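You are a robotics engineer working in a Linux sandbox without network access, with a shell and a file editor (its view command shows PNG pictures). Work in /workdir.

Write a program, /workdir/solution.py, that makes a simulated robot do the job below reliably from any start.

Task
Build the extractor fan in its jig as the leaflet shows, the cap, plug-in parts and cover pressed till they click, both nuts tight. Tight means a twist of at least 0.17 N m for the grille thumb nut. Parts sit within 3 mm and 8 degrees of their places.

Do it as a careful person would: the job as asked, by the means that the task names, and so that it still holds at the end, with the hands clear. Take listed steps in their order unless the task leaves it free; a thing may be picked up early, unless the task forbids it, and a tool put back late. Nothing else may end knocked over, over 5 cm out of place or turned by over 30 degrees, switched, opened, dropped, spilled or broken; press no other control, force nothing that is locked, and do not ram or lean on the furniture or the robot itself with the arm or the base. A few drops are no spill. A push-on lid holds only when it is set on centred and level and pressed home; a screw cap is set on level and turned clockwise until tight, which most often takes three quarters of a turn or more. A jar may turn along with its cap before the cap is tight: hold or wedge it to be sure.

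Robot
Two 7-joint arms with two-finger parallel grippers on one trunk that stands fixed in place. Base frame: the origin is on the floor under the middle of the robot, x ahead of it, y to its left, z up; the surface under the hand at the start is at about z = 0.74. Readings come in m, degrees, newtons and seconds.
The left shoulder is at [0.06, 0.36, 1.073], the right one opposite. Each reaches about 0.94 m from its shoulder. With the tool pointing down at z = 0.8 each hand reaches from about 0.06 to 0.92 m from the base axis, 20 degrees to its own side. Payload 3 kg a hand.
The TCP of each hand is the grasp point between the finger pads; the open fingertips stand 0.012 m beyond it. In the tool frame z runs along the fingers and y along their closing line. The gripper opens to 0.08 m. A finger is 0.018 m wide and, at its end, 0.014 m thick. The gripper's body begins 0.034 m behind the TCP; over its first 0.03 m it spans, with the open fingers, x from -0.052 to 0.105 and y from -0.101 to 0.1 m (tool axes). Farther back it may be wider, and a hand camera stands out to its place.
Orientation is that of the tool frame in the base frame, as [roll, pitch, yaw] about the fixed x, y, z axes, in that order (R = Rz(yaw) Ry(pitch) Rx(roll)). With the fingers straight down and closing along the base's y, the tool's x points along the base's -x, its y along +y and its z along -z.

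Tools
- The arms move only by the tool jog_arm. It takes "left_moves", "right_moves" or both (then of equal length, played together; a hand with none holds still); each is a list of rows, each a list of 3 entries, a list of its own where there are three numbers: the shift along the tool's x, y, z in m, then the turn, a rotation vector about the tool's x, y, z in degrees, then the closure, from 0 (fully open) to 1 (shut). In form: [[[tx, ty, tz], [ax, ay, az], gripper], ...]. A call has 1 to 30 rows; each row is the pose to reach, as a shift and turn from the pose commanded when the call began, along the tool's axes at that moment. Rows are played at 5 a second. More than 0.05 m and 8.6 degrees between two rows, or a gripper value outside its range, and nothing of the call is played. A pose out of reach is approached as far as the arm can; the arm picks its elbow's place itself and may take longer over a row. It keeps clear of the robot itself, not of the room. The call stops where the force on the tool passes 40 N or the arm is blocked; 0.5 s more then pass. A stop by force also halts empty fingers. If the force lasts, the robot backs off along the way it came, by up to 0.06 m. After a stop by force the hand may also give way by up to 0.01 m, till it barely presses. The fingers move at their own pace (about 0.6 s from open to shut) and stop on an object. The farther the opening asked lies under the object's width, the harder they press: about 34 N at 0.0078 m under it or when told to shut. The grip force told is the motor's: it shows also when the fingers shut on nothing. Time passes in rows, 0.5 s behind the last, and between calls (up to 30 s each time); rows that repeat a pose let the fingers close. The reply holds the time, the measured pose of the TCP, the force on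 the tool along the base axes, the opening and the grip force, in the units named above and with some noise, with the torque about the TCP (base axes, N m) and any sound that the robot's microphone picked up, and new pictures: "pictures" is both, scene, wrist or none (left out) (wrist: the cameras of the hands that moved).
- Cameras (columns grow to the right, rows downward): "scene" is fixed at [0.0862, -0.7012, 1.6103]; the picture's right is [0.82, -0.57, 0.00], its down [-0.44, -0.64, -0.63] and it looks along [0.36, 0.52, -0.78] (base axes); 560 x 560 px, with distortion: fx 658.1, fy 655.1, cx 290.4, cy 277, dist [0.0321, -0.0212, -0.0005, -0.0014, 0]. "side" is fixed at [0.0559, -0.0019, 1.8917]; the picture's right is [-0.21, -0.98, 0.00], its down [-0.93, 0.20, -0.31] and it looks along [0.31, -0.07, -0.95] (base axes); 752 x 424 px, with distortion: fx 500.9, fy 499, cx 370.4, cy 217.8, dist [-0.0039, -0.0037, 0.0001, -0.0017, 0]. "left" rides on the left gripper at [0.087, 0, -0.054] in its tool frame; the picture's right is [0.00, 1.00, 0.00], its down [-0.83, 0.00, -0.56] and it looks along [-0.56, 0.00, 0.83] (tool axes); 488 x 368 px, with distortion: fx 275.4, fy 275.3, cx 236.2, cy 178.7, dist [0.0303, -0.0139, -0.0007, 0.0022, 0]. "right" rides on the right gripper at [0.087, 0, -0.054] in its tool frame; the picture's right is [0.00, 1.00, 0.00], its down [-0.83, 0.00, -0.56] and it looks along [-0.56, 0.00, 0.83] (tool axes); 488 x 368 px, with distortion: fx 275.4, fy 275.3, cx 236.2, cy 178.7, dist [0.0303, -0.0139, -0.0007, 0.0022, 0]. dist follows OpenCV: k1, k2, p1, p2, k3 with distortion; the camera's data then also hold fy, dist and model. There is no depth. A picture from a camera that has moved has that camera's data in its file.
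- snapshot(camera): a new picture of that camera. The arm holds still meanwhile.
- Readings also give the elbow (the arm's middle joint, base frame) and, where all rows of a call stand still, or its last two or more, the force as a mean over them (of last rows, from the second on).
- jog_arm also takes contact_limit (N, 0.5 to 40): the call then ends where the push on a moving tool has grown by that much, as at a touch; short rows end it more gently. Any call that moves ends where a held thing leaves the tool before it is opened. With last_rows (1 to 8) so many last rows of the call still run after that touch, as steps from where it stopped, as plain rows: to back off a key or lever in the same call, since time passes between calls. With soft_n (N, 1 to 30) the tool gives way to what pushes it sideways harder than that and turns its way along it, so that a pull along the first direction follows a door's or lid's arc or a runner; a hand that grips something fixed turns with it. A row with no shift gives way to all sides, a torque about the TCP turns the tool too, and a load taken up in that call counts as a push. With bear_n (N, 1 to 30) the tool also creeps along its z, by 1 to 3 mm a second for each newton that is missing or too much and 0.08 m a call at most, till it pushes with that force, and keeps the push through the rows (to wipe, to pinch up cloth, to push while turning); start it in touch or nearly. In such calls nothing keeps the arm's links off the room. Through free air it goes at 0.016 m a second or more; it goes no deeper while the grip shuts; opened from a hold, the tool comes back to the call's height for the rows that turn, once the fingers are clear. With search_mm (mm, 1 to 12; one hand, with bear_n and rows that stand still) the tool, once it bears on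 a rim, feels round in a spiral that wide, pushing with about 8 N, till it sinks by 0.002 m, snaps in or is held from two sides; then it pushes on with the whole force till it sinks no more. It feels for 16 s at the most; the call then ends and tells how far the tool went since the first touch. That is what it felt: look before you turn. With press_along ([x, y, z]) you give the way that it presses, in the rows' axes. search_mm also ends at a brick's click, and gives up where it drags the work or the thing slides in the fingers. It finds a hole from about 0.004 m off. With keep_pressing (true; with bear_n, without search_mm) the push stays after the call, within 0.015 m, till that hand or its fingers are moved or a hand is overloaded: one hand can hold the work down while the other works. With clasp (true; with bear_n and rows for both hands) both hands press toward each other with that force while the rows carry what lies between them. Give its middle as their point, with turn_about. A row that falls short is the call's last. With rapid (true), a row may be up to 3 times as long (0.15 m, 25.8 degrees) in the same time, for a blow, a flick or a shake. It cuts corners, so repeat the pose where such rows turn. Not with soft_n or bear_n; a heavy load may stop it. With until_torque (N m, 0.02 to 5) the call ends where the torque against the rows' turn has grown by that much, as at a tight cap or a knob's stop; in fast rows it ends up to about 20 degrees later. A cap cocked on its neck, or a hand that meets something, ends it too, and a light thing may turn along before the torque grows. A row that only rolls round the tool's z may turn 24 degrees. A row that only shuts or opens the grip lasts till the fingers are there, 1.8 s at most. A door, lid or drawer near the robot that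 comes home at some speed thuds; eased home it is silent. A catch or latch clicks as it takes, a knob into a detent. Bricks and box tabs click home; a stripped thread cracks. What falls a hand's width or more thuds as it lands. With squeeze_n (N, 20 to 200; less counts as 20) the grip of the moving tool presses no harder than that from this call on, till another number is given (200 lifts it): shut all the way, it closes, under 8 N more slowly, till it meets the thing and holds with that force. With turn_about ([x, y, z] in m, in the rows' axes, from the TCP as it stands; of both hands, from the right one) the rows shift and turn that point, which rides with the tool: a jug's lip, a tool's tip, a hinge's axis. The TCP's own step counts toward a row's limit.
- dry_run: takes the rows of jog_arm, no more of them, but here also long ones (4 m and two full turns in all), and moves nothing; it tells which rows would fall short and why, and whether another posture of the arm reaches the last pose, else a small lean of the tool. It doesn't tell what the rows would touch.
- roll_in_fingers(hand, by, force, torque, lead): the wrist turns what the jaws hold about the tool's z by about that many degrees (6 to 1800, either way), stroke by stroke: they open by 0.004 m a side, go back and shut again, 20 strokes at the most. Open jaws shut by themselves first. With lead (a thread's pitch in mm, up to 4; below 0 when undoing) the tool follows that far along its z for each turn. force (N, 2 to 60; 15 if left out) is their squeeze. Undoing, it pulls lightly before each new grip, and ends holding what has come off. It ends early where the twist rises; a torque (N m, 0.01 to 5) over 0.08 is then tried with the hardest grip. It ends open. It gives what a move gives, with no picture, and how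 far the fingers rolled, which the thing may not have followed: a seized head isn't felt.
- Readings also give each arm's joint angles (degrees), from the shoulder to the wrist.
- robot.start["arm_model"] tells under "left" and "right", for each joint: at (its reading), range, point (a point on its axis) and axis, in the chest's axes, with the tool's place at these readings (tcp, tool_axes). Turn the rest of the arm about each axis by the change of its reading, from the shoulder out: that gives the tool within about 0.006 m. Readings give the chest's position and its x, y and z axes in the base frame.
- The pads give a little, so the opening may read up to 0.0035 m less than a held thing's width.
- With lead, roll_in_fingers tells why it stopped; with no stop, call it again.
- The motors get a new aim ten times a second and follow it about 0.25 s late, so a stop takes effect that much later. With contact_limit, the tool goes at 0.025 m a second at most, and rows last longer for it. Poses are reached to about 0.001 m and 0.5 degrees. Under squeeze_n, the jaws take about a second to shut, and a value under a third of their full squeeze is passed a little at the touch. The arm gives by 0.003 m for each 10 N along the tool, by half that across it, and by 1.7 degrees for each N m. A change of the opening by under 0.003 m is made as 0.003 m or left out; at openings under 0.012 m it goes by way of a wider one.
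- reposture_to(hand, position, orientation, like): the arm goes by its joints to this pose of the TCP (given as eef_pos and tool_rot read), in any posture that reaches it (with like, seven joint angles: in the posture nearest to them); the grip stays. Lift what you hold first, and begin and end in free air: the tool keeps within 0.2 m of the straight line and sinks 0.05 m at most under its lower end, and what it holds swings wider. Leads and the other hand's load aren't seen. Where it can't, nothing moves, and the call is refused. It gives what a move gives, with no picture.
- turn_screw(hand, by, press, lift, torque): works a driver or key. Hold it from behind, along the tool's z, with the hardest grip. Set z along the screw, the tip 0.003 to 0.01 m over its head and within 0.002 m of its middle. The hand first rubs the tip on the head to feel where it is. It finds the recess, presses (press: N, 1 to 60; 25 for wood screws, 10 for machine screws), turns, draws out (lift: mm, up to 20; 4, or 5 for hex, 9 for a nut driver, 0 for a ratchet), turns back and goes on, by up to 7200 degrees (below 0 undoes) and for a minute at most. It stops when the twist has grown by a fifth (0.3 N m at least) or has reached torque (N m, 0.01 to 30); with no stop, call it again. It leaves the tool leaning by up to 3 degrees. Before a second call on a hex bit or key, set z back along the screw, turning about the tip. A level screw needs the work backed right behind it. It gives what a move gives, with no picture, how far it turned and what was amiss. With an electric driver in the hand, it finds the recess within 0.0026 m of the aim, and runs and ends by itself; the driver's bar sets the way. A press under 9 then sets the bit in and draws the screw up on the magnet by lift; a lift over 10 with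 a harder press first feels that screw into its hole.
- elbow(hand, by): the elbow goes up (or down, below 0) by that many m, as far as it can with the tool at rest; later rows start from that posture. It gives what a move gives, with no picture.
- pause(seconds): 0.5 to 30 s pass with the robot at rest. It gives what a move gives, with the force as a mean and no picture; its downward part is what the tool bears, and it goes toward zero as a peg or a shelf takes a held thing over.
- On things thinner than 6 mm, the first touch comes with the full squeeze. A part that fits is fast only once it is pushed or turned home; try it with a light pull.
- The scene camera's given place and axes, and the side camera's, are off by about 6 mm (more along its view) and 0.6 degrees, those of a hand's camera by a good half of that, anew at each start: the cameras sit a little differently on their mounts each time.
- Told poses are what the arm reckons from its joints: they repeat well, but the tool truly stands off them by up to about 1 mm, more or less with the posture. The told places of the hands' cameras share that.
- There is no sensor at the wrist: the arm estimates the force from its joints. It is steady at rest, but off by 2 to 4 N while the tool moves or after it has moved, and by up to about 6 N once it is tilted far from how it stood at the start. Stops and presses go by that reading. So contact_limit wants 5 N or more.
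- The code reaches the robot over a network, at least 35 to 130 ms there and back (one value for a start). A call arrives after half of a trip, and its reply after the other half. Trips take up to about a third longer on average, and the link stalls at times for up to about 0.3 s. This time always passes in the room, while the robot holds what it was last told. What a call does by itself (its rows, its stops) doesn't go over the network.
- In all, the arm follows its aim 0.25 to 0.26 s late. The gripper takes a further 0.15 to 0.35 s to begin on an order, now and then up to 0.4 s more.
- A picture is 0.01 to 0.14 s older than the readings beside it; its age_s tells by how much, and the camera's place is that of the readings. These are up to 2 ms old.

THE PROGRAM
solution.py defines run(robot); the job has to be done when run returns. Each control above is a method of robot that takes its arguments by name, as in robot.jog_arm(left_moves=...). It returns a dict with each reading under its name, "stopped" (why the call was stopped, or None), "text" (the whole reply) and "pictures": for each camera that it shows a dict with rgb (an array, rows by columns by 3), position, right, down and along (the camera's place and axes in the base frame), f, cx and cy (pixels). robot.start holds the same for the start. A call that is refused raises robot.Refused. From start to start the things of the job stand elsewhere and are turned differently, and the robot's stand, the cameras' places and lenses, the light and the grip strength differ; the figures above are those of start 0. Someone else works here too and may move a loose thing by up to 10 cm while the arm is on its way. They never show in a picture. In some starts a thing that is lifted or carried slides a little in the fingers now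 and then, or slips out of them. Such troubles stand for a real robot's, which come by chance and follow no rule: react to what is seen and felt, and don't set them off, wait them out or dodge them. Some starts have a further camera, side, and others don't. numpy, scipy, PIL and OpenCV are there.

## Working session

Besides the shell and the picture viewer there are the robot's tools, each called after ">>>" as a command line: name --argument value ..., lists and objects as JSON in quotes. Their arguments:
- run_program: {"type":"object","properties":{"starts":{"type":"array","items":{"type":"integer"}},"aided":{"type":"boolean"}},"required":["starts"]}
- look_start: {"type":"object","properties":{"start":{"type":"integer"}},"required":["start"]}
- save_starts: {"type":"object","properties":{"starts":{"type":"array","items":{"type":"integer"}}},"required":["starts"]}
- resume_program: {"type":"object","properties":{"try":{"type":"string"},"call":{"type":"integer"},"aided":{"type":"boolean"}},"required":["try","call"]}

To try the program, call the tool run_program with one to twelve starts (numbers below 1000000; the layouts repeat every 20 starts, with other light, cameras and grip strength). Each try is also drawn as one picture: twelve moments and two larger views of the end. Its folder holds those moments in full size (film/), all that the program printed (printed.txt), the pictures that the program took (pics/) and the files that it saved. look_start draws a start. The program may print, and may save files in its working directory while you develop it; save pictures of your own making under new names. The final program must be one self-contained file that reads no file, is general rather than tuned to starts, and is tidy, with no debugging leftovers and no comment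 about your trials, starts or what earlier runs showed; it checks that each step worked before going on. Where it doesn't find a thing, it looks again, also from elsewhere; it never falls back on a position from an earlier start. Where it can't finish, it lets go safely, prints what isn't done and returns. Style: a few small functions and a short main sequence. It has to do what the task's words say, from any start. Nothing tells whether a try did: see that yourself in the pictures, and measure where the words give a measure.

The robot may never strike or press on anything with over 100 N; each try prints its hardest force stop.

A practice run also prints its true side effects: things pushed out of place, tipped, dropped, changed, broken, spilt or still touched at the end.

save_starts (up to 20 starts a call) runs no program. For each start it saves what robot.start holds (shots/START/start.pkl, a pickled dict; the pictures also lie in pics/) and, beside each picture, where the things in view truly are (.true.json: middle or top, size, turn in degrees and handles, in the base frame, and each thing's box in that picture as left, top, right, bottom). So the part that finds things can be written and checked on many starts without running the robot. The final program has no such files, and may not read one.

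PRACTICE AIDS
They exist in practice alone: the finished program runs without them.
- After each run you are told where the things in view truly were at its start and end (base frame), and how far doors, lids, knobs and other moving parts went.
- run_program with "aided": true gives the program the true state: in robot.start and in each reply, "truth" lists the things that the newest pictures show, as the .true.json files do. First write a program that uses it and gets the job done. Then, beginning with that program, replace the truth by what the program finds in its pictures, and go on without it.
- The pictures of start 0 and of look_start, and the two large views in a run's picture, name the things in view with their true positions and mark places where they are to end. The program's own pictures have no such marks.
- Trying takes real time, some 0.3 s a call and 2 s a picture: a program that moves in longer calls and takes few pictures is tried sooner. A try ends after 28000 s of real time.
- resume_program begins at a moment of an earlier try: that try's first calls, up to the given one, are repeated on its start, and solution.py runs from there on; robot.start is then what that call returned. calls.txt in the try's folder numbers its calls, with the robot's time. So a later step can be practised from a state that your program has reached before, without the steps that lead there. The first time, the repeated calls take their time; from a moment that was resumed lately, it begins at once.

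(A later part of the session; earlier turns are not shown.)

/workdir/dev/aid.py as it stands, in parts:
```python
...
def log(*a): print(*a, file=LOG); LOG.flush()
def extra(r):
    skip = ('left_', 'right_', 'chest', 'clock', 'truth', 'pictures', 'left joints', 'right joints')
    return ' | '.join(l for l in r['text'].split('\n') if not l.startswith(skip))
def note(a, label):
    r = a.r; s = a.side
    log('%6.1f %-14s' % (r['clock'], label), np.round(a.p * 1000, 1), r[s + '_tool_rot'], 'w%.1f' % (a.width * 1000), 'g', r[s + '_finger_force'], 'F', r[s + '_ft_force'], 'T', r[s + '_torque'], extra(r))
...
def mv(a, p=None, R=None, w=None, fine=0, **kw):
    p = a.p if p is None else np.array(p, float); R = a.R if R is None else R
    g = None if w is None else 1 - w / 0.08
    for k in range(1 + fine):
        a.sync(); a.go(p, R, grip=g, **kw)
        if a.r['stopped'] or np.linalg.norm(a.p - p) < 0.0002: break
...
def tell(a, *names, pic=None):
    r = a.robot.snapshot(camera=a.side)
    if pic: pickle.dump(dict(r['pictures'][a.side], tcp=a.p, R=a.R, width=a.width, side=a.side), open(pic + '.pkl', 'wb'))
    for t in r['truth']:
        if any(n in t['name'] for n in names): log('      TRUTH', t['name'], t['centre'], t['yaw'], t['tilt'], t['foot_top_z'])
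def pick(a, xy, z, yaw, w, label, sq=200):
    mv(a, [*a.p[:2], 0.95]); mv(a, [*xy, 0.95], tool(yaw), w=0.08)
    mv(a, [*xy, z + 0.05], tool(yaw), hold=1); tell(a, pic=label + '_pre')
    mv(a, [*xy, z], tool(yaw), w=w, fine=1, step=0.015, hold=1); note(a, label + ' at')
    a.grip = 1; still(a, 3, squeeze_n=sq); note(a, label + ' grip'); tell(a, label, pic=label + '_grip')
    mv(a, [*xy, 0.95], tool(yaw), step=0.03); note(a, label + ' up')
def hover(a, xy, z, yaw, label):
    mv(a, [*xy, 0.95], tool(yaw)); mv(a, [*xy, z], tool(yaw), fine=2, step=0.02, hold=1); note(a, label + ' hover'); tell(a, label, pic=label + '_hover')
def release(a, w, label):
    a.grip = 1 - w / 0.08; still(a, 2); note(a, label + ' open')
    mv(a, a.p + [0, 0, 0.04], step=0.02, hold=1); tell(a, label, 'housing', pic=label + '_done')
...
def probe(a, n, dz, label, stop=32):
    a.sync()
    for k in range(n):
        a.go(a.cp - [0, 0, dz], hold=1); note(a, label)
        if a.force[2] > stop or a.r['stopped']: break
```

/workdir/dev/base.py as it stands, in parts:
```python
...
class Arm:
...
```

```bash
cd /workdir; d=$(ls -d runs/* | tail -1); echo $d; sed 's/ T \[[^]]*\]//; s/  */ /g' $d/log.txt | grep -v -E '^(right_|left_|chest|_)' | cut -c1-420; tail -1 $d/calls.txt
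```

```text
runs/010_start0
 164.5 spacer at [ 303.5 -116.8 767.7] [-180.0, 0.2, 180.0] w30.4 g 0.1 F [-0.9, 0.2, -2.2] 
 166.2 spacer grip [ 303.6 -116.7 767.7] [-180.0, 0.2, 180.0] w14.5 g 34.4 F [-0.7, 0.1, -2.2] 
 TRUTH grille spacer [0.303, -0.117, 0.755] -3.0 0 [0.74, 0.77]
 TRUTH grille spacer [0.57, -0.196, 0.755] 55.0 0 [0.74, 0.77]
 168.4 spacer up [ 301.9 -116.6 950.7] [-180.0, 0.2, -179.9] w14.5 g 34.1 F [-2.3, 0.7, -1.0] 
 173.7 spacer hover [544.2 -74.1 896.6] [180.0, -0.1, -179.9] w14.5 g 33.7 F [-1.5, 1.5, 0.3] 
 TRUTH grille spacer [0.544, -0.074, 0.884] -3.0 0 [0.869, 0.899]
 TRUTH grille spacer [0.57, -0.196, 0.755] 55.0 0 [0.74, 0.77]
 174.9 sp [544.2 -73.6 894.9] [180.0, -0.1, -179.9] w14.5 g 34.2 F [-2.2, 1.2, 0.3] 
 175.9 sp [544.1 -73.9 893.2] [180.0, -0.1, -179.9] w14.5 g 34.1 F [-2.9, 0.8, 0.3] 
 177.0 sp [544. -73.6 891. ] [180.0, -0.1, -179.9] w14.5 g 34.1 F [-2.0, 1.6, 0.3] 
 178.0 sp [544.2 -74. 888.9] [180.0, -0.1, -179.9] w14.5 g 33.9 F [-0.6, 0.7, 0.1] 
 179.1 sp [544.3 -74. 887. ] [180.0, -0.1, -179.9] w14.5 g 34.1 F [-2.0, 1.5, -0.7] 
 180.1 sp [544.1 -74. 881.6] [180.0, -0.1, -179.9] w14.5 g 34.5 F [-0.6, 0.9, -0.7] 
 181.1 sp [543.8 -73.8 876.7] [180.0, -0.1, 180.0] w14.5 g 33.5 F [-1.2, 1.3, -0.5] 
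 182.2 sp [544.1 -73.7 872.4] [180.0, -0.1, -179.9] w14.5 g 34.8 F [-2.5, 0.3, -0.3] 
 183.2 sp [543.7 -73.8 866.6] [-179.9, -0.1, -179.9] w14.5 g 34.3 F [-1.6, -0.1, 0.6] 
 184.3 sp [543.8 -73.9 862.3] [180.0, -0.1, -179.9] w14.5 g 33.5 F [-2.6, 0.8, 0.2] 
 185.3 sp [543.9 -73.8 857.1] [180.0, -0.1, -179.9] w14.5 g 34.0 F [-1.8, 0.9, -0.2] 
 186.3 sp [543.5 -73.9 852.5] [180.0, -0.1, -179.9] w14.5 g 33.5 F [-2.4, -0.3, -0.4] 
 187.4 sp [544.1 -74.3 846.7] [-179.9, -0.1, -179.9] w14.5 g 33.9 F [-0.8, 0.1, -0.3] 
 188.4 sp [543.9 -74. 842. ] [180.0, -0.1, -179.9] w14.5 g 34.2 F [-1.3, 1.5, -2.2] 
 189.5 sp [544.3 -73.8 840.8] [180.0, 0.0, 180.0] w14.5 g 34.3 F [-3.9, 0.5, 7.1] 
 191.3 spacer open [544.2 -72. 840.4] [180.0, -0.1, -179.8] w24.8 g 0.0 F [-0.7, 3.1, 0.2] 
 TRUTH grille spacer [0.546, -0.074, 0.836] 14.0 4 [0.821, 0.852]
 TRUTH grille spacer [0.57, -0.196, 0.755] 55.0 0 [0.74, 0.77]
 TRUTH fan housing [0.499, -0.05, 0.812] -90.0 4 [0.751, 0.873]
 >> 200.8 stops so far: 1, the hardest at 40 N | stopped in row 5 (right hand): the force on the tool passed its limit at 40 N (the readings are from after the stop); the commanded pose is now the measured one
 200.8 spacer at [ 570.4 -195.9 776.4] [-179.9, 0.1, -59.8] w30.4 g 0.0 F [-2.6, 0.0, 3.7] stops so far: 1, the hardest at 40 N | stopped in row 5 (right hand): the force on the tool passed its limit at 40 N (the readings are from after the stop); the commanded pose is now the measured one
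 >> 202.4 stops so far: 1, the hardest at 40 N
 202.4 spacer grip [ 570.7 -195.6 776.7] [-179.6, 0.3, -59.6] w14.9 g 33.7 F [-1.6, 0.5, 4.5] stops so far: 1, the hardest at 40 N
 TRUTH grille spacer [0.547, -0.077, 0.841] 14.0 9 [0.824, 0.857]
 TRUTH grille spacer [0.57, -0.196, 0.755] 55.0 0 [0.74, 0.77]
 >> 204.4 stops so far: 1, the hardest at 40 N
 204.4 spacer up [ 569.8 -195.3 948.3] [179.6, -0.2, -60.4] w14.9 g 34.1 F [-2.1, 1.3, -0.2] stops so far: 1, the hardest at 40 N
 >> 208.1 stops so far: 1, the hardest at 40 N
 >> 209.5 stops so far: 1, the hardest at 40 N
 >> 210.5 stops so far: 1, the hardest at 40 N
 >> 211.6 stops so far: 1, the hardest at 40 N
 211.6 spacer hover [446.3 24.1 897. ] [179.9, 0.0, 180.0] w14.9 g 34.5 F [-2.4, 1.7, -1.4] stops so far: 1, the hardest at 40 N
 TRUTH grille spacer [0.546, -0.074, 0.836] 14.0 4 [0.821, 0.852]
 TRUTH grille spacer [0.446, 0.024, 0.876] -65.0 1 [0.861, 0.891]
 >> 212.8 stops so far: 1, the hardest at 40 N
 212.8 sp [446.1 23.8 895.4] [179.9, 0.0, 180.0] w14.9 g 34.0 F [-0.7, 1.2, -1.7] stops so far: 1, the hardest at 40 N
 >> 213.8 stops so far: 1, the hardest at 40 N
 213.8 sp [446.3 23.4 893.7] [179.9, 0.0, 180.0] w14.9 g 33.7 F [-2.5, 1.3, -2.1] stops so far: 1, the hardest at 40 N
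 >> 214.8 stops so far: 1, the hardest at 40 N
 214.8 sp [446.2 24. 891.1] [179.8, 0.0, 180.0] w14.9 g 34.1 F [-1.1, 0.3, -0.5] stops so far: 1, the hardest at 40 N
 >> 215.9 stops so far: 1, the hardest at 40 N
 215.9 sp [446. 23.8 889.1] [179.9, 0.0, 180.0] w14.9 g 33.9 F [-1.2, 0.5, -1.0] stops so far: 1, the hardest at 40 N
 >> 216.9 stops so far: 1, the hardest at 40 N
 216.9 sp [446. 23.6 887.2] [179.8, 0.0, 180.0] w14.9 g 34.3 F [-2.3, 0.2, -0.9] stops so far: 1, the hardest at 40 N
 >> 218.0 stops so far: 1, the hardest at 40 N
 218.0 sp [446.3 23.7 882.5] [179.9, 0.0, 180.0] w14.9 g 34.0 F [-2.0, 0.3, 2.6] stops so far: 1, the hardest at 40 N
 >> 219.0 stops so far: 1, the hardest at 40 N
 219.0 sp [446.1 23.8 877.4] [179.9, 0.1, 180.0] w14.9 g 34.6 F [-3.5, 2.0, 1.5] stops so far: 1, the hardest at 40 N
 >> 220.1 stops so far: 1, the hardest at 40 N
 220.1 sp [445.8 23.7 872.3] [179.9, 0.0, 180.0] w14.9 g 34.3 F [-1.5, 1.4, 0.2] stops so far: 1, the hardest at 40 N
 >> 221.1 stops so far: 1, the hardest at 40 N
 221.1 sp [445.8 23.8 867.3] [179.9, 0.0, 180.0] w14.9 g 33.8 F [-0.2, 0.9, -1.0] stops so far: 1, the hardest at 40 N
 >> 222.1 stops so far: 1, the hardest at 40 N
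 222.1 sp [446. 23.8 861.7] [179.9, 0.0, 180.0] w14.9 g 34.4 F [-1.6, 0.5, 0.0] stops so far: 1, the hardest at 40 N
 >> 223.2 stops so far: 1, the hardest at 40 N
 223.2 sp [445.7 23.6 857.3] [179.9, 0.0, 180.0] w14.9 g 34.4 F [-2.0, 0.8, -0.6] stops so far: 1, the hardest at 40 N
 >> 224.3 stops so far: 1, the hardest at 40 N
 224.3 sp [445.9 23.7 852.2] [179.9, 0.0, 180.0] w14.9 g 33.9 F [-2.9, 1.6, -0.2] stops so far: 1, the hardest at 40 N
 >> 225.4 stops so far: 1, the hardest at 40 N
 225.4 sp [446. 23.8 850.6] [179.9, 0.1, 180.0] w14.9 g 33.9 F [-3.6, -0.4, 8.9] stops so far: 1, the hardest at 40 N
 >> 227.2 stops so far: 1, the hardest at 40 N
 227.2 spacer open [445.9 23.7 850.5] [179.9, 0.0, 180.0] w24.8 g 0.1 F [-2.9, -0.1, -0.3] stops so far: 1, the hardest at 40 N
 >> 228.7 stops so far: 1, the hardest at 40 N
 TRUTH grille spacer [0.545, -0.073, 0.836] 14.0 4 [0.821, 0.852]
 TRUTH grille spacer [0.446, 0.024, 0.829] -65.0 4 [0.813, 0.844]
 TRUTH fan housing [0.498, -0.05, 0.812] -89.0 4 [0.751, 0.873]
 >> 231.6 stops so far: 1, the hardest at 40 N
 >> 233.1 stops so far: 1, the hardest at 40 N
 >> 234.9 stops so far: 1, the hardest at 40 N
 >> 236.5 stops so far: 1, the hardest at 40 N
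 >> 238.3 stops so far: 1, the hardest at 40 N
 >> 239.3 stops so far: 1, the hardest at 40 N
 239.3 fan grille at [556. 337.4 759.5] [180.0, 0.2, -144.0] w44.9 g 0.0 F [-0.9, -0.3, 0.2] stops so far: 1, the hardest at 40 N
 >> 241.0 stops so far: 1, the hardest at 40 N
 241.0 fan grille grip [556. 337.4 759. ] [180.0, 0.2, -144.0] w32.7 g 33.8 F [-0.5, -0.3, -0.2] stops so far: 1, the hardest at 40 N
 TRUTH fan grille [0.556, 0.337, 0.749] -54.0 0 [0.74, 0.758]
 >> 243.2 stops so far: 1, the hardest at 40 N
 243.2 fan grille up [556.6 336.4 950.1] [179.7, -0.3, -144.1] w32.3 g 33.9 F [-0.2, -0.9, -0.8] stops so far: 1, the hardest at 40 N
 >> 246.4 stops so far: 1, the hardest at 40 N
 >> 248.7 stops so far: 1, the hardest at 40 N
 >> 249.8 stops so far: 1, the hardest at 40 N
 >> 250.8 stops so far: 1, the hardest at 40 N
 250.8 fan grille hover [495. -25.4 888.3] [179.8, -0.2, -179.8] w32.3 g 33.7 F [-1.2, -1.9, 0.3] stops so far: 1, the hardest at 40 N
 TRUTH fan grille [0.494, -0.025, 0.87] -90.0 3 [0.858, 0.882]
 >> 252.0 stops so far: 1, the hardest at 40 N
 252.0 gr [495.1 -25.3 886.7] [179.8, -0.2, -179.8] w32.3 g 34.0 F [-1.4, -1.4, 0.5] stops so far: 1, the hardest at 40 N
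 >> 253.1 stops so far: 1, the hardest at 40 N
 253.1 gr [495.3 -25.3 884.3] [179.8, -0.2, -179.7] w32.3 g 34.4 F [-1.2, -1.4, 0.9] stops so far: 1, the hardest at 40 N
 >> 254.1 stops so far: 1, the hardest at 40 N
 254.1 gr [495.2 -25.4 884.2] [179.8, -0.1, -179.6] w32.3 g 34.3 F [-2.6, -0.7, 4.9] stops so far: 1, the hardest at 40 N
 >> 255.2 stops so far: 1, the hardest at 40 N
 255.2 gr [494.8 -25.1 880. ] [179.8, -0.2, -179.8] w32.3 g 33.7 F [-0.9, -0.7, 0.4] stops so far: 1, the hardest at 40 N
 >> 256.2 stops so far: 1, the hardest at 40 N
 256.2 gr [494.9 -25.1 879. ] [179.9, -0.1, -179.8] w32.3 g 34.3 F [-0.6, -0.9, 1.2] stops so far: 1, the hardest at 40 N
 >> 257.2 stops so far: 1, the hardest at 40 N
 257.2 gr [494.8 -24.9 876.2] [179.9, -0.1, -179.8] w32.3 g 33.7 F [-1.2, -0.6, 1.4] stops so far: 1, the hardest at 40 N
 >> 258.3 stops so far: 1, the hardest at 40 N
 258.3 gr [494.8 -25.3 875. ] [179.9, -0.2, -179.8] w32.3 g 34.0 F [-1.4, -0.8, 2.9] stops so far: 1, the hardest at 40 N
 >> 259.3 stops so far: 1, the hardest at 40 N
 259.3 gr [494.8 -25.4 874.9] [179.9, -0.1, -179.8] w32.3 g 34.5 F [-2.7, 0.5, 7.8] stops so far: 1, the hardest at 40 N
 >> 260.3 stops so far: 1, the hardest at 40 N
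 260.3 gr [494.8 -25.5 874.9] [179.9, -0.1, -179.8] w32.3 g 33.6 F [-3.4, 1.1, 9.9] stops so far: 1, the hardest at 40 N
 >> 262.6 stops so far: 1, the hardest at 40 N
 262.6 fan grille open [494.8 -25.3 875. ] [179.8, -0.2, -179.8] w45.2 g 0.0 F [-0.8, -0.8, 0.9] stops so far: 1, the hardest at 40 N
 >> 264.1 stops so far: 1, the hardest at 40 N
 TRUTH fan grille [0.495, -0.025, 0.857] -90.0 4 [0.843, 0.87]
 TRUTH fan housing [0.497, -0.05, 0.812] -90.0 4 [0.751, 0.873]
 >> 266.8 stops so far: 1, the hardest at 40 N
 >> 267.9 stops so far: 1, the hardest at 40 N
 >> 269.3 stops so far: 1, the hardest at 40 N
 >> 271.0 stops so far: 1, the hardest at 40 N
 >> 272.6 stops so far: 2, the hardest at 49 N | stopped in row 5 (right hand): the force on the tool passed its limit at 49 N (the readings are from after the stop); the commanded pose is now the measured one
 272.6 nut at [ 483.6 -237.3 779.3] [174.2, 0.1, -179.5] w39.9 g 0.1 F [-1.1, 2.2, -0.3] stops so far: 2, the hardest at 49 N | stopped in row 5 (right hand): the force on the tool passed its limit at 49 N (the readings are from after the stop); the commanded pose is now the measured one
 >> 274.5 stops so far: 2, the hardest at 49 N
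 274.5 nut grip [ 483.4 -238.9 779.3] [174.8, 0.5, -179.6] w0.0 g 26.5 F [-1.2, 0.5, -0.7] stops so far: 2, the hardest at 49 N
 TRUTH grille thumb nut [0.482, -0.241, 0.747] -77.0 0 [0.74, 0.754]
 TRUTH grille thumb nut [0.339, -0.185, 0.747] 18.0 0 [0.74, 0.754]
 >> 276.5 stops so far: 2, the hardest at 49 N
 276.5 nut up [ 482.8 -240.3 949.7] [-180.0, -0.2, 179.9] w0.0 g 26.8 F [-1.0, 0.4, -0.1] stops so far: 2, the hardest at 49 N
 >> 277.9 stops so far: 2, the hardest at 49 N
 >> 279.6 stops so far: 2, the hardest at 49 N
 >> 280.6 stops so far: 2, the hardest at 49 N
 >> 281.6 stops so far: 2, the hardest at 49 N
 281.6 nut hover [544.4 -74. 885.5] [179.9, 0.2, -179.6] w0.0 g 26.8 F [-5.6, -0.9, 17.4] stops so far: 2, the hardest at 49 N
 TRUTH grille thumb nut [0.482, -0.241, 0.747] -77.0 0 [0.74, 0.754]
 TRUTH grille thumb nut [0.339, -0.185, 0.747] 18.0 0 [0.74, 0.754]
 >> 282.8 stops so far: 2, the hardest at 49 N
 282.8 nut [545.3 -73.4 885.5] [179.9, 0.3, -179.6] w0.0 g 26.9 F [-5.1, -1.0, 19.3] stops so far: 2, the hardest at 49 N
 TRUTH grille thumb nut [0.482, -0.241, 0.747] -77.0 0 [0.74, 0.754]
 TRUTH grille thumb nut [0.339, -0.185, 0.747] 18.0 0 [0.74, 0.754]
 285.1 roll [542.7 -73.8 885.2] [-179.9, 0.1, -179.6] w0.0 g 26.7 F [-2.1, 0.6, -0.4] stops so far: 2, the hardest at 49 N | fingers rolled: 0.0 | strokes: 0 | stopped: the jaws are shut, and hold nothing
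 TRUTH grille thumb nut [0.482, -0.241, 0.747] -77.0 0 [0.74, 0.754]
 TRUTH grille thumb nut [0.339, -0.185, 0.747] 18.0 0 [0.74, 0.754]
, 51.1, -0.7]
stops so far: 2, the hardest at 49 N
fingers rolled: 0.0
strokes: 0
stopped: the jaws are shut, and hold nothing
 287.4 roll [542.7 -73.9 885.2] [-179.9, 0.1, -179.6] w0.0 g 26.3 F [-2.0, 0.5, -0.4] stops so far: 2, the hardest at 49 N | fingers rolled: 0.0 | strokes: 0 | stopped: the jaws are shut, and hold nothing
 TRUTH grille thumb nut [0.482, -0.241, 0.747] -77.0 0 [0.74, 0.754]
 TRUTH grille thumb nut [0.339, -0.185, 0.747] 18.0 0 [0.74, 0.754]
 51.1, -0.7]
stops so far: 2, the hardest at 49 N
fingers rolled: 0.0
strokes: 0
stopped: the jaws are shut, and hold nothing
 289.7 roll [542.7 -73.9 885.2] [-179.9, 0.1, -179.6] w0.0 g 26.4 F [-1.9, 0.4, -0.3] stops so far: 2, the hardest at 49 N | fingers rolled: 0.0 | strokes: 0 | stopped: the jaws are shut, and hold nothing
 TRUTH grille thumb nut [0.482, -0.241, 0.747] -77.0 0 [0.74, 0.754]
 TRUTH grille thumb nut [0.339, -0.185, 0.747] 18.0 0 [0.74, 0.754]
1.1, -0.7]
stops so far: 2, the hardest at 49 N
fingers rolled: 0.0
strokes: 0
stopped: the jaws are shut, and hold nothing
234 289.8 s snapshot
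```

```bash
cd /workdir; sed -i "s/'right joints')/'right joints', 'stops so far')/" dev/aid.py
cat > dev/e8.py <<'E'
def run(robot):
    a = Arm(robot, 'right'); L = Arm(robot, 'left')
    H = np.array([0.495, -0.05]); D = H + [0, 0.025]; S = [D + [0.049, -0.049], D - [0.049, -0.049]]
    for xy, yaw, s in (((0.303, -0.117), 0, S[0]), ((0.57, -0.196), 100, S[1])):
        pick(a, xy, 0.774, yaw, 0.03, 'spacer')
        hover(a, s, 0.903, 90, 'spacer')
        mv(a, [*s, 0.84], contact_limit=6, step=0.005); note(a, 'sp down')
        release(a, 0.023, 'spacer')
    mv(a, [0.4, -0.4, 1.0])
    pick(L, (0.556, 0.337), 0.759, 36, 0.045, 'fan grille')
    hover(L, D, 0.888, 0, 'fan grille')
    mv(L, [*D, 0.85], contact_limit=6, step=0.005); note(L, 'gr down')
    release(L, 0.045, 'fan grille')
    mv(L, [0.4, 0.4, 1.0])
    pick(a, (0.482, -0.241), 0.755, 90, 0.04, 'nut')
    hover(a, S[0], 0.883, 90, 'nut')
    probe(a, 12, 0.0015, 'nut', 6); tell(a, 'nut')
    for k in range(3):
        a.r = robot.roll_in_fingers(hand='right', by=720, force=15, torque=0.25, lead=1.0); note(a, 'roll'); tell(a, 'nut', pic='nut_%d' % k)
    log(list(a.r))
E
cat dev/base.py dev/aid.py dev/e8.py > solution.py
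```

```text
(no output)
```

>>> resume_program --try "runs/009_start0" --call 124 --aided true

```text
start 0: the program ran to its end; ended at 278 s after 77 calls; force stops 0; side effects: none; picture: runs/011_start0/film.png
truly, at the start (base frame, m): fan motor middle [0.355, 0.134, 0.775], turned 116.0 degrees; fan impeller middle [0.375, 0.336, 0.753], turned -141.0 degrees; capacitor middle [0.632, -0.143, 0.753], turned -119.0 degrees; grille spacer middle [0.303, -0.117, 0.755], turned -3.0 degrees; grille spacer middle [0.57, -0.196, 0.755], turned 55.0 degrees; fan grille middle [0.556, 0.337, 0.749], turned -54.0 degrees; shaft cap middle [0.341, 0.199, 0.747], turned 57.0 degrees; timer module middle [0.652, -0.037, 0.748], turned 90.0 degrees; damp sensor middle [0.37, -0.089, 0.748], turned -136.0 degrees; terminal block middle [0.437, -0.427, 0.747], turned 168.0 degrees; wiring cover middle [0.609, -0.407, 0.756], turned 69.0 degrees; grille thumb nut middle [0.482, -0.241, 0.747], turned -77.0 degrees; grille thumb nut middle [0.339, -0.185, 0.747], turned 18.0 degrees; fan housing middle [0.495, -0.05, 0.807], turned -90.0 degrees; extractor fan leaflet middle [0.799, -0.172, 0.873], turned -90.0 degrees
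truly, at the end (base frame, m): fan motor middle [0.355, 0.134, 0.775], turned 116.0 degrees; fan impeller middle [0.375, 0.336, 0.753], turned -141.0 degrees; grille spacer middle [0.543, -0.074, 0.828], turned 87.0 degrees; grille spacer middle [0.446, 0.024, 0.828], turned 45.0 degrees; fan grille middle [0.644, 0.033, 0.749], turned -129.0 degrees; shaft cap middle [0.341, 0.199, 0.747], turned 57.0 degrees; timer module middle [0.669, -0.054, 0.748], turned 76.0 degrees; damp sensor middle [0.37, -0.089, 0.748], turned -136.0 degrees; wiring cover middle [0.494, -0.119, 0.829], turned -90.0 degrees; grille thumb nut middle [0.592, -0.103, 0.749], turned 91.0 degrees; grille thumb nut middle [0.339, -0.185, 0.747], turned 18.0 degrees; fan housing middle [0.495, -0.05, 0.807], turned -90.0 degrees; extractor fan leaflet middle [0.8, -0.172, 0.873], turned -90.0 degrees
```

```bash
cd /workdir; d=$(ls -d runs/* | tail -1); echo $d; sed 's/  */ /g' $d/log.txt | grep -v -E '0.339, -0.185| at | up |0.57, -0.196' | cut -c1-420; tail -8 $d/calls.txt
```

```text
runs/011_start0
 166.2 spacer grip [ 303. -116.7 774.2] [-180.0, 0.5, -180.0] w14.2 g 34.0 F [-1.4, -0.7, -1.3] T [0.19, -0.12, -0.25] 
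 TRUTH grille spacer [0.303, -0.117, 0.755] -3.0 0 [0.74, 0.77]
 174.7 spacer hover [543.7 -74.1 903.9] [-179.7, -0.2, -90.0] w14.2 g 33.8 F [-2.4, 1.4, 0.0] T [-0.19, -0.24, -0.11] 
 TRUTH grille spacer [0.543, -0.074, 0.884] 87.0 1 [0.869, 0.899]
 178.2 sp down [543.9 -74. 847.4] [-179.7, -0.2, -90.1] w14.2 g 33.8 F [-0.6, 1.8, 1.1] T [-0.19, -0.01, -0.02] stopped in row 13 (right hand): the force on the tool changed by as much as was asked; the commanded pose now lies on the row's line, as far along as the tool got
 179.7 spacer open [543.9 -74. 847.4] [-179.7, -0.2, -90.1] w23.1 g 0.1 F [-0.5, 1.8, 0.5] T [-0.18, -0.02, -0.03] 
 TRUTH grille spacer [0.544, -0.074, 0.828] 87.0 0 [0.813, 0.843]
 TRUTH fan housing [0.495, -0.05, 0.807] -90.0 0 [0.752, 0.863]
 189.6 spacer grip [ 570.4 -196.1 775.3] [-179.7, -0.1, -80.0] w14.2 g 34.0 F [-1.4, 1.5, 5.3] T [0.32, 0.02, -0.14] 
 TRUTH grille spacer [0.544, -0.074, 0.828] 87.0 0 [0.813, 0.843]
 196.2 spacer hover [446.1 23.9 903. ] [-179.9, 0.2, -90.2] w13.9 g 34.3 F [-1.9, 0.5, -0.6] T [0.04, -0.2, -0.08] 
 TRUTH grille spacer [0.544, -0.074, 0.828] 87.0 0 [0.813, 0.843]
 TRUTH grille spacer [0.446, 0.024, 0.881] 45.0 0 [0.866, 0.896]
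 199.6 sp down [445.5 23.9 849.5] [-179.9, 0.2, -90.2] w13.9 g 33.3 F [-1.7, 0.8, 0.5] T [-0.01, -0.11, -0.11] stopped in row 13 (right hand): the force on the tool changed by as much as was asked; the commanded pose now lies on the row's line, as far along as the tool got
 201.0 spacer open [445.5 23.9 849.5] [-179.9, 0.2, -90.2] w22.8 g 0.0 F [-0.7, 0.6, -1.0] T [0.0, -0.01, -0.14] 
 TRUTH grille spacer [0.543, -0.074, 0.828] 87.0 0 [0.813, 0.843]
 TRUTH grille spacer [0.446, 0.024, 0.828] 45.0 0 [0.813, 0.843]
 TRUTH fan housing [0.495, -0.05, 0.807] -90.0 0 [0.752, 0.863]
 215.4 fan grille grip [555. 337.2 759.4] [180.0, 0.2, -144.0] w32.7 g 34.2 F [-0.5, -1.1, -0.6] T [0.24, -0.11, -0.1] 
 TRUTH fan grille [0.555, 0.337, 0.749] -54.0 0 [0.74, 0.758]
 224.0 fan grille hover [494.7 -25.4 887.8] [-179.9, -0.3, -179.7] w32.3 g 34.1 F [-0.4, -1.8, -0.5] T [0.47, -0.1, -0.13] 
 TRUTH fan grille [0.495, -0.025, 0.877] -94.0 0 [0.867, 0.886]
 225.4 gr down [494.7 -25.2 882.9] [-180.0, -0.3, -179.7] w32.3 g 34.4 F [-1.2, -2.3, 0.6] T [0.42, -0.21, -0.16] stopped in row 3 (left hand): the force on the tool changed by as much as was asked; the commanded pose now lies on the row's line, as far along as the tool got
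 226.9 fan grille open [494.7 -25.2 882.9] [-180.0, -0.3, -179.7] w44.6 g 0.0 F [-1.3, -2.3, 0.5] T [0.44, -0.19, -0.15] 
 TRUTH fan grille [0.495, -0.025, 0.872] -94.0 0 [0.863, 0.881]
 TRUTH fan housing [0.495, -0.05, 0.807] -90.0 0 [0.752, 0.863]
 241.2 nut grip [ 481.9 -241.2 755. ] [179.9, -0.2, -90.1] w24.1 g 34.3 F [-2.4, 0.9, -0.8] T [0.02, -0.3, 0.12] 
 TRUTH grille thumb nut [0.482, -0.241, 0.747] -77.0 0 [0.74, 0.754]
 249.2 nut hover [544.1 -73.9 883. ] [179.8, -0.2, -89.9] w24.1 g 34.4 F [-0.8, -0.8, -1.5] T [0.03, -0.01, 0.04] 
 TRUTH grille thumb nut [0.544, -0.074, 0.875] -77.0 0 [0.868, 0.882]
 250.4 nut [544.3 -73.9 882.8] [179.8, -0.2, -89.9] w24.1 g 34.0 F [-0.7, -1.0, 1.5] T [0.07, -0.01, 0.08] 
 251.4 nut [544.3 -73.8 882.7] [179.8, -0.2, -89.9] w24.1 g 34.0 F [-2.2, -2.1, 7.2] T [0.06, 0.03, 0.1] 
 TRUTH grille thumb nut [0.544, -0.074, 0.875] -77.0 0 [0.868, 0.882]
 273.6 roll [547.5 -74.8 879.6] [179.7, 0.0, -60.0] w0.0 g 0.1 F [-2.7, 1.5, -1.0] T [-0.13, -0.13, -0.05] fingers rolled: 150.0 | strokes: 2 | stopped: the grip shut on nothing
 TRUTH grille thumb nut [0.592, -0.103, 0.749] 91.0 25 [0.738, 0.761]
 275.9 roll [547.5 -74.8 879.6] [179.7, 0.0, -60.0] w0.0 g 0.0 F [-2.7, 1.5, -1.0] T [-0.13, -0.13, -0.05] fingers rolled: 0.0 | strokes: 0 | stopped: the jaws are shut, and hold nothing
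 TRUTH grille thumb nut [0.592, -0.103, 0.749] 91.0 25 [0.738, 0.761]
 278.2 roll [547.5 -74.8 879.6] [179.7, 0.0, -60.0] w0.0 g 0.1 F [-2.7, 1.5, -1.1] T [-0.14, -0.13, -0.05] fingers rolled: 0.0 | strokes: 0 | stopped: the jaws are shut, and hold nothing
 TRUTH grille thumb nut [0.592, -0.103, 0.749] 91.0 25 [0.738, 0.761]
['stopped', 'text', 'clock', 'left_eef_pos', 'left_tool_rot', 'left_ft_force', 'left_mean force', 'left_torque', 'left_width', 'left_finger_force', 'left_joint angles', 'left_elbow', 'right_eef_pos', 'right_tool_rot', 'right_ft_force', 'right_mean force', 'right_torque', 'right_width', 'right_finger_force', 'right_joint angles', 'right_elbow', 'chest position', 'chest axes', 'fingers rolled', 'strokes', 'truth', 'pic
194 251.4 s jog_arm
195 251.6 s snapshot
196 273.6 s roll_in_fingers
197 273.7 s snapshot
198 275.9 s roll_in_fingers
199 276.0 s snapshot
200 278.2 s roll_in_fingers
201 278.3 s snapshot
```

```bash
cd /workdir; ls; ls dev runs; cat dev/base.py; cat dev/aid.py
```

```text
dev
pics
runs
shots
solution.py
start0
dev:
aid.py
base.py
cam.py
e1.py
e2.py
e3.py
e4.py
e5.py
e6.py
e7.py
e8.py
fit.py
g1.py
g2.py
mont.py
truth.py
v

runs:
002_start9
003_start0
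004_start0
005_start0
006_start0
006_start6
006_start8
007_start0
008_start0
009_start0
010_start0
011_start0
import numpy as np, cv2, pickle
from scipy.spatial.transform import Rotation as Rot

DOWN = np.diag([-1.0, 1.0, -1.0])
def Rz(d): return Rot.from_euler('z', d, degrees=True).as_matrix()
def Ry(d): return Rot.from_euler('y', d, degrees=True).as_matrix()
def Rx(d): return Rot.from_euler('x', d, degrees=True).as_matrix()
CAM_P = np.array([0.087, 0, -0.054])

class Arm:
    def __init__(s, robot, side):
        s.robot, s.side, s.r = robot, side, robot.start
        s.grip = float(np.clip(1 - s.width / 0.08, 0, 1))
        if s.r[side + '_finger_force'] > 5: s.grip = 1.0
        s.sync()
    def sync(s):
        s.cp, s.cR = s.p, s.R
    @property
    def p(s): return np.array(s.r[s.side + '_eef_pos'])
    @property
    def R(s): return Rot.from_euler('xyz', s.r[s.side + '_tool_rot'], degrees=True).as_matrix()
    @property
    def width(s): return s.r[s.side + '_width']
    @property
    def force(s): return np.array(s.r[s.side + '_ft_force'])
    def rows(s, p, R, step=0.045, turn=8.0, hold=0):
        d = s.cR.T @ (np.asarray(p) - s.cp)
        w = Rot.from_matrix(s.cR.T @ R).as_rotvec(degrees=True)
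        n = max(1, int(np.ceil(max(np.linalg.norm(d) / step, np.linalg.norm(w) / turn))))
        return [[(d * min(1, k / n)).tolist(), (w * min(1, k / n)).tolist(), s.grip] for k in range(1, n + 1 + hold)]
    def jog(s, rows, **kw):
        s.r = s.robot.jog_arm(**{s.side + '_moves': rows}, **kw)
        if s.r['stopped'] or 'bear_n' in kw or 'soft_n' in kw: s.sync()
        else:
            s.cp = s.cp + s.cR @ np.array(rows[-1][0]); s.cR = s.cR @ Rot.from_rotvec(rows[-1][1], degrees=True).as_matrix()
        return s.r
    def go(s, p=None, R=None, grip=None, step=0.045, turn=8.0, hold=0, **kw):
        p = s.cp if p is None else np.asarray(p, float); R = s.cR if R is None else R
        if grip is not None: s.grip = grip
        while True:
            rows = s.rows(p, R, step, turn, hold)
            s.jog(rows[:30], **kw)
            pass
            if len(rows) <= 30 or s.r['stopped']: return s.r
    def snap(s, name=None):
        r = s.robot.snapshot(camera=s.side)
        pic = r['pictures'][s.side]
        if name:
            pic = dict(pic, tcp=s.p, R=s.R, width=s.width, side=s.side)
            pickle.dump(pic, open(name + '.pkl', 'wb'))
        return pic
import json
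LOG = open('log.txt', 'w')
def log(*a): print(*a, file=LOG); LOG.flush()
def extra(r):
    skip = ('left_', 'right_', 'chest', 'clock', 'truth', 'pictures', 'left joints', 'right joints', 'stops so far')
    return ' | '.join(l for l in r['text'].split('\n') if not l.startswith(skip))
def note(a, label):
    r = a.r; s = a.side
    log('%6.1f %-14s' % (r['clock'], label), np.round(a.p * 1000, 1), r[s + '_tool_rot'], 'w%.1f' % (a.width * 1000), 'g', r[s + '_finger_force'], 'F', r[s + '_ft_force'], 'T', r[s + '_torque'], extra(r))
def tool(yaw, pitch=0): return Rz(yaw) @ Ry(pitch) @ DOWN
def mv(a, p=None, R=None, w=None, fine=0, **kw):
    p = a.p if p is None else np.array(p, float); R = a.R if R is None else R
    g = None if w is None else 1 - w / 0.08
    for k in range(1 + fine):
        a.sync(); a.go(p, R, grip=g, **kw)
        if a.r['stopped'] or np.linalg.norm(a.p - p) < 0.0002: break
def still(a, n, **kw):
    a.sync(); return a.jog([[[0, 0, 0], [0, 0, 0], a.grip]] * n, **kw)
def tell(a, *names, pic=None):
    r = a.robot.snapshot(camera=a.side)
    if pic: pickle.dump(dict(r['pictures'][a.side], tcp=a.p, R=a.R, width=a.width, side=a.side), open(pic + '.pkl', 'wb'))
    for t in r['truth']:
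        if any(n in t['name'] for n in names): log('      TRUTH', t['name'], t['centre'], t['yaw'], t['tilt'], t['foot_top_z'])
def pick(a, xy, z, yaw, w, label, sq=200):
    mv(a, [*a.p[:2], 0.95]); mv(a, [*xy, 0.95], tool(yaw), w=0.08)
    mv(a, [*xy, z + 0.05], tool(yaw), hold=1); tell(a, pic=label + '_pre')
    mv(a, [*xy, z], tool(yaw), w=w, fine=1, step=0.015, hold=1); note(a, label + ' at')
    a.grip = 1; still(a, 3, squeeze_n=sq); note(a, label + ' grip'); tell(a, label, pic=label + '_grip')
    mv(a, [*xy, 0.95], tool(yaw), step=0.03); note(a, label + ' up')
def hover(a, xy, z, yaw, label):
    mv(a, [*xy, 0.95], tool(yaw)); mv(a, [*xy, z], tool(yaw), fine=2, step=0.02, hold=1); note(a, label + ' hover'); tell(a, label, pic=label + '_hover')
def release(a, w, label):
    a.grip = 1 - w / 0.08; still(a, 2); note(a, label + ' open')
    mv(a, a.p + [0, 0, 0.04], step=0.02, hold=1); tell(a, label, 'housing', pic=label + '_done')
_jog = Arm.jog
def jog(s, rows, **kw):
    r = _jog(s, rows, **kw)
    e = extra(r)
    if e and 'changed by as much' not in e: log('      >>', r['clock'], e)
    return r
Arm.jog = jog
def probe(a, n, dz, label, stop=32):
    a.sync()
    for k in range(n):
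        a.go(a.cp - [0, 0, dz], hold=1); note(a, label)
        if a.force[2] > stop or a.r['stopped']: break
```

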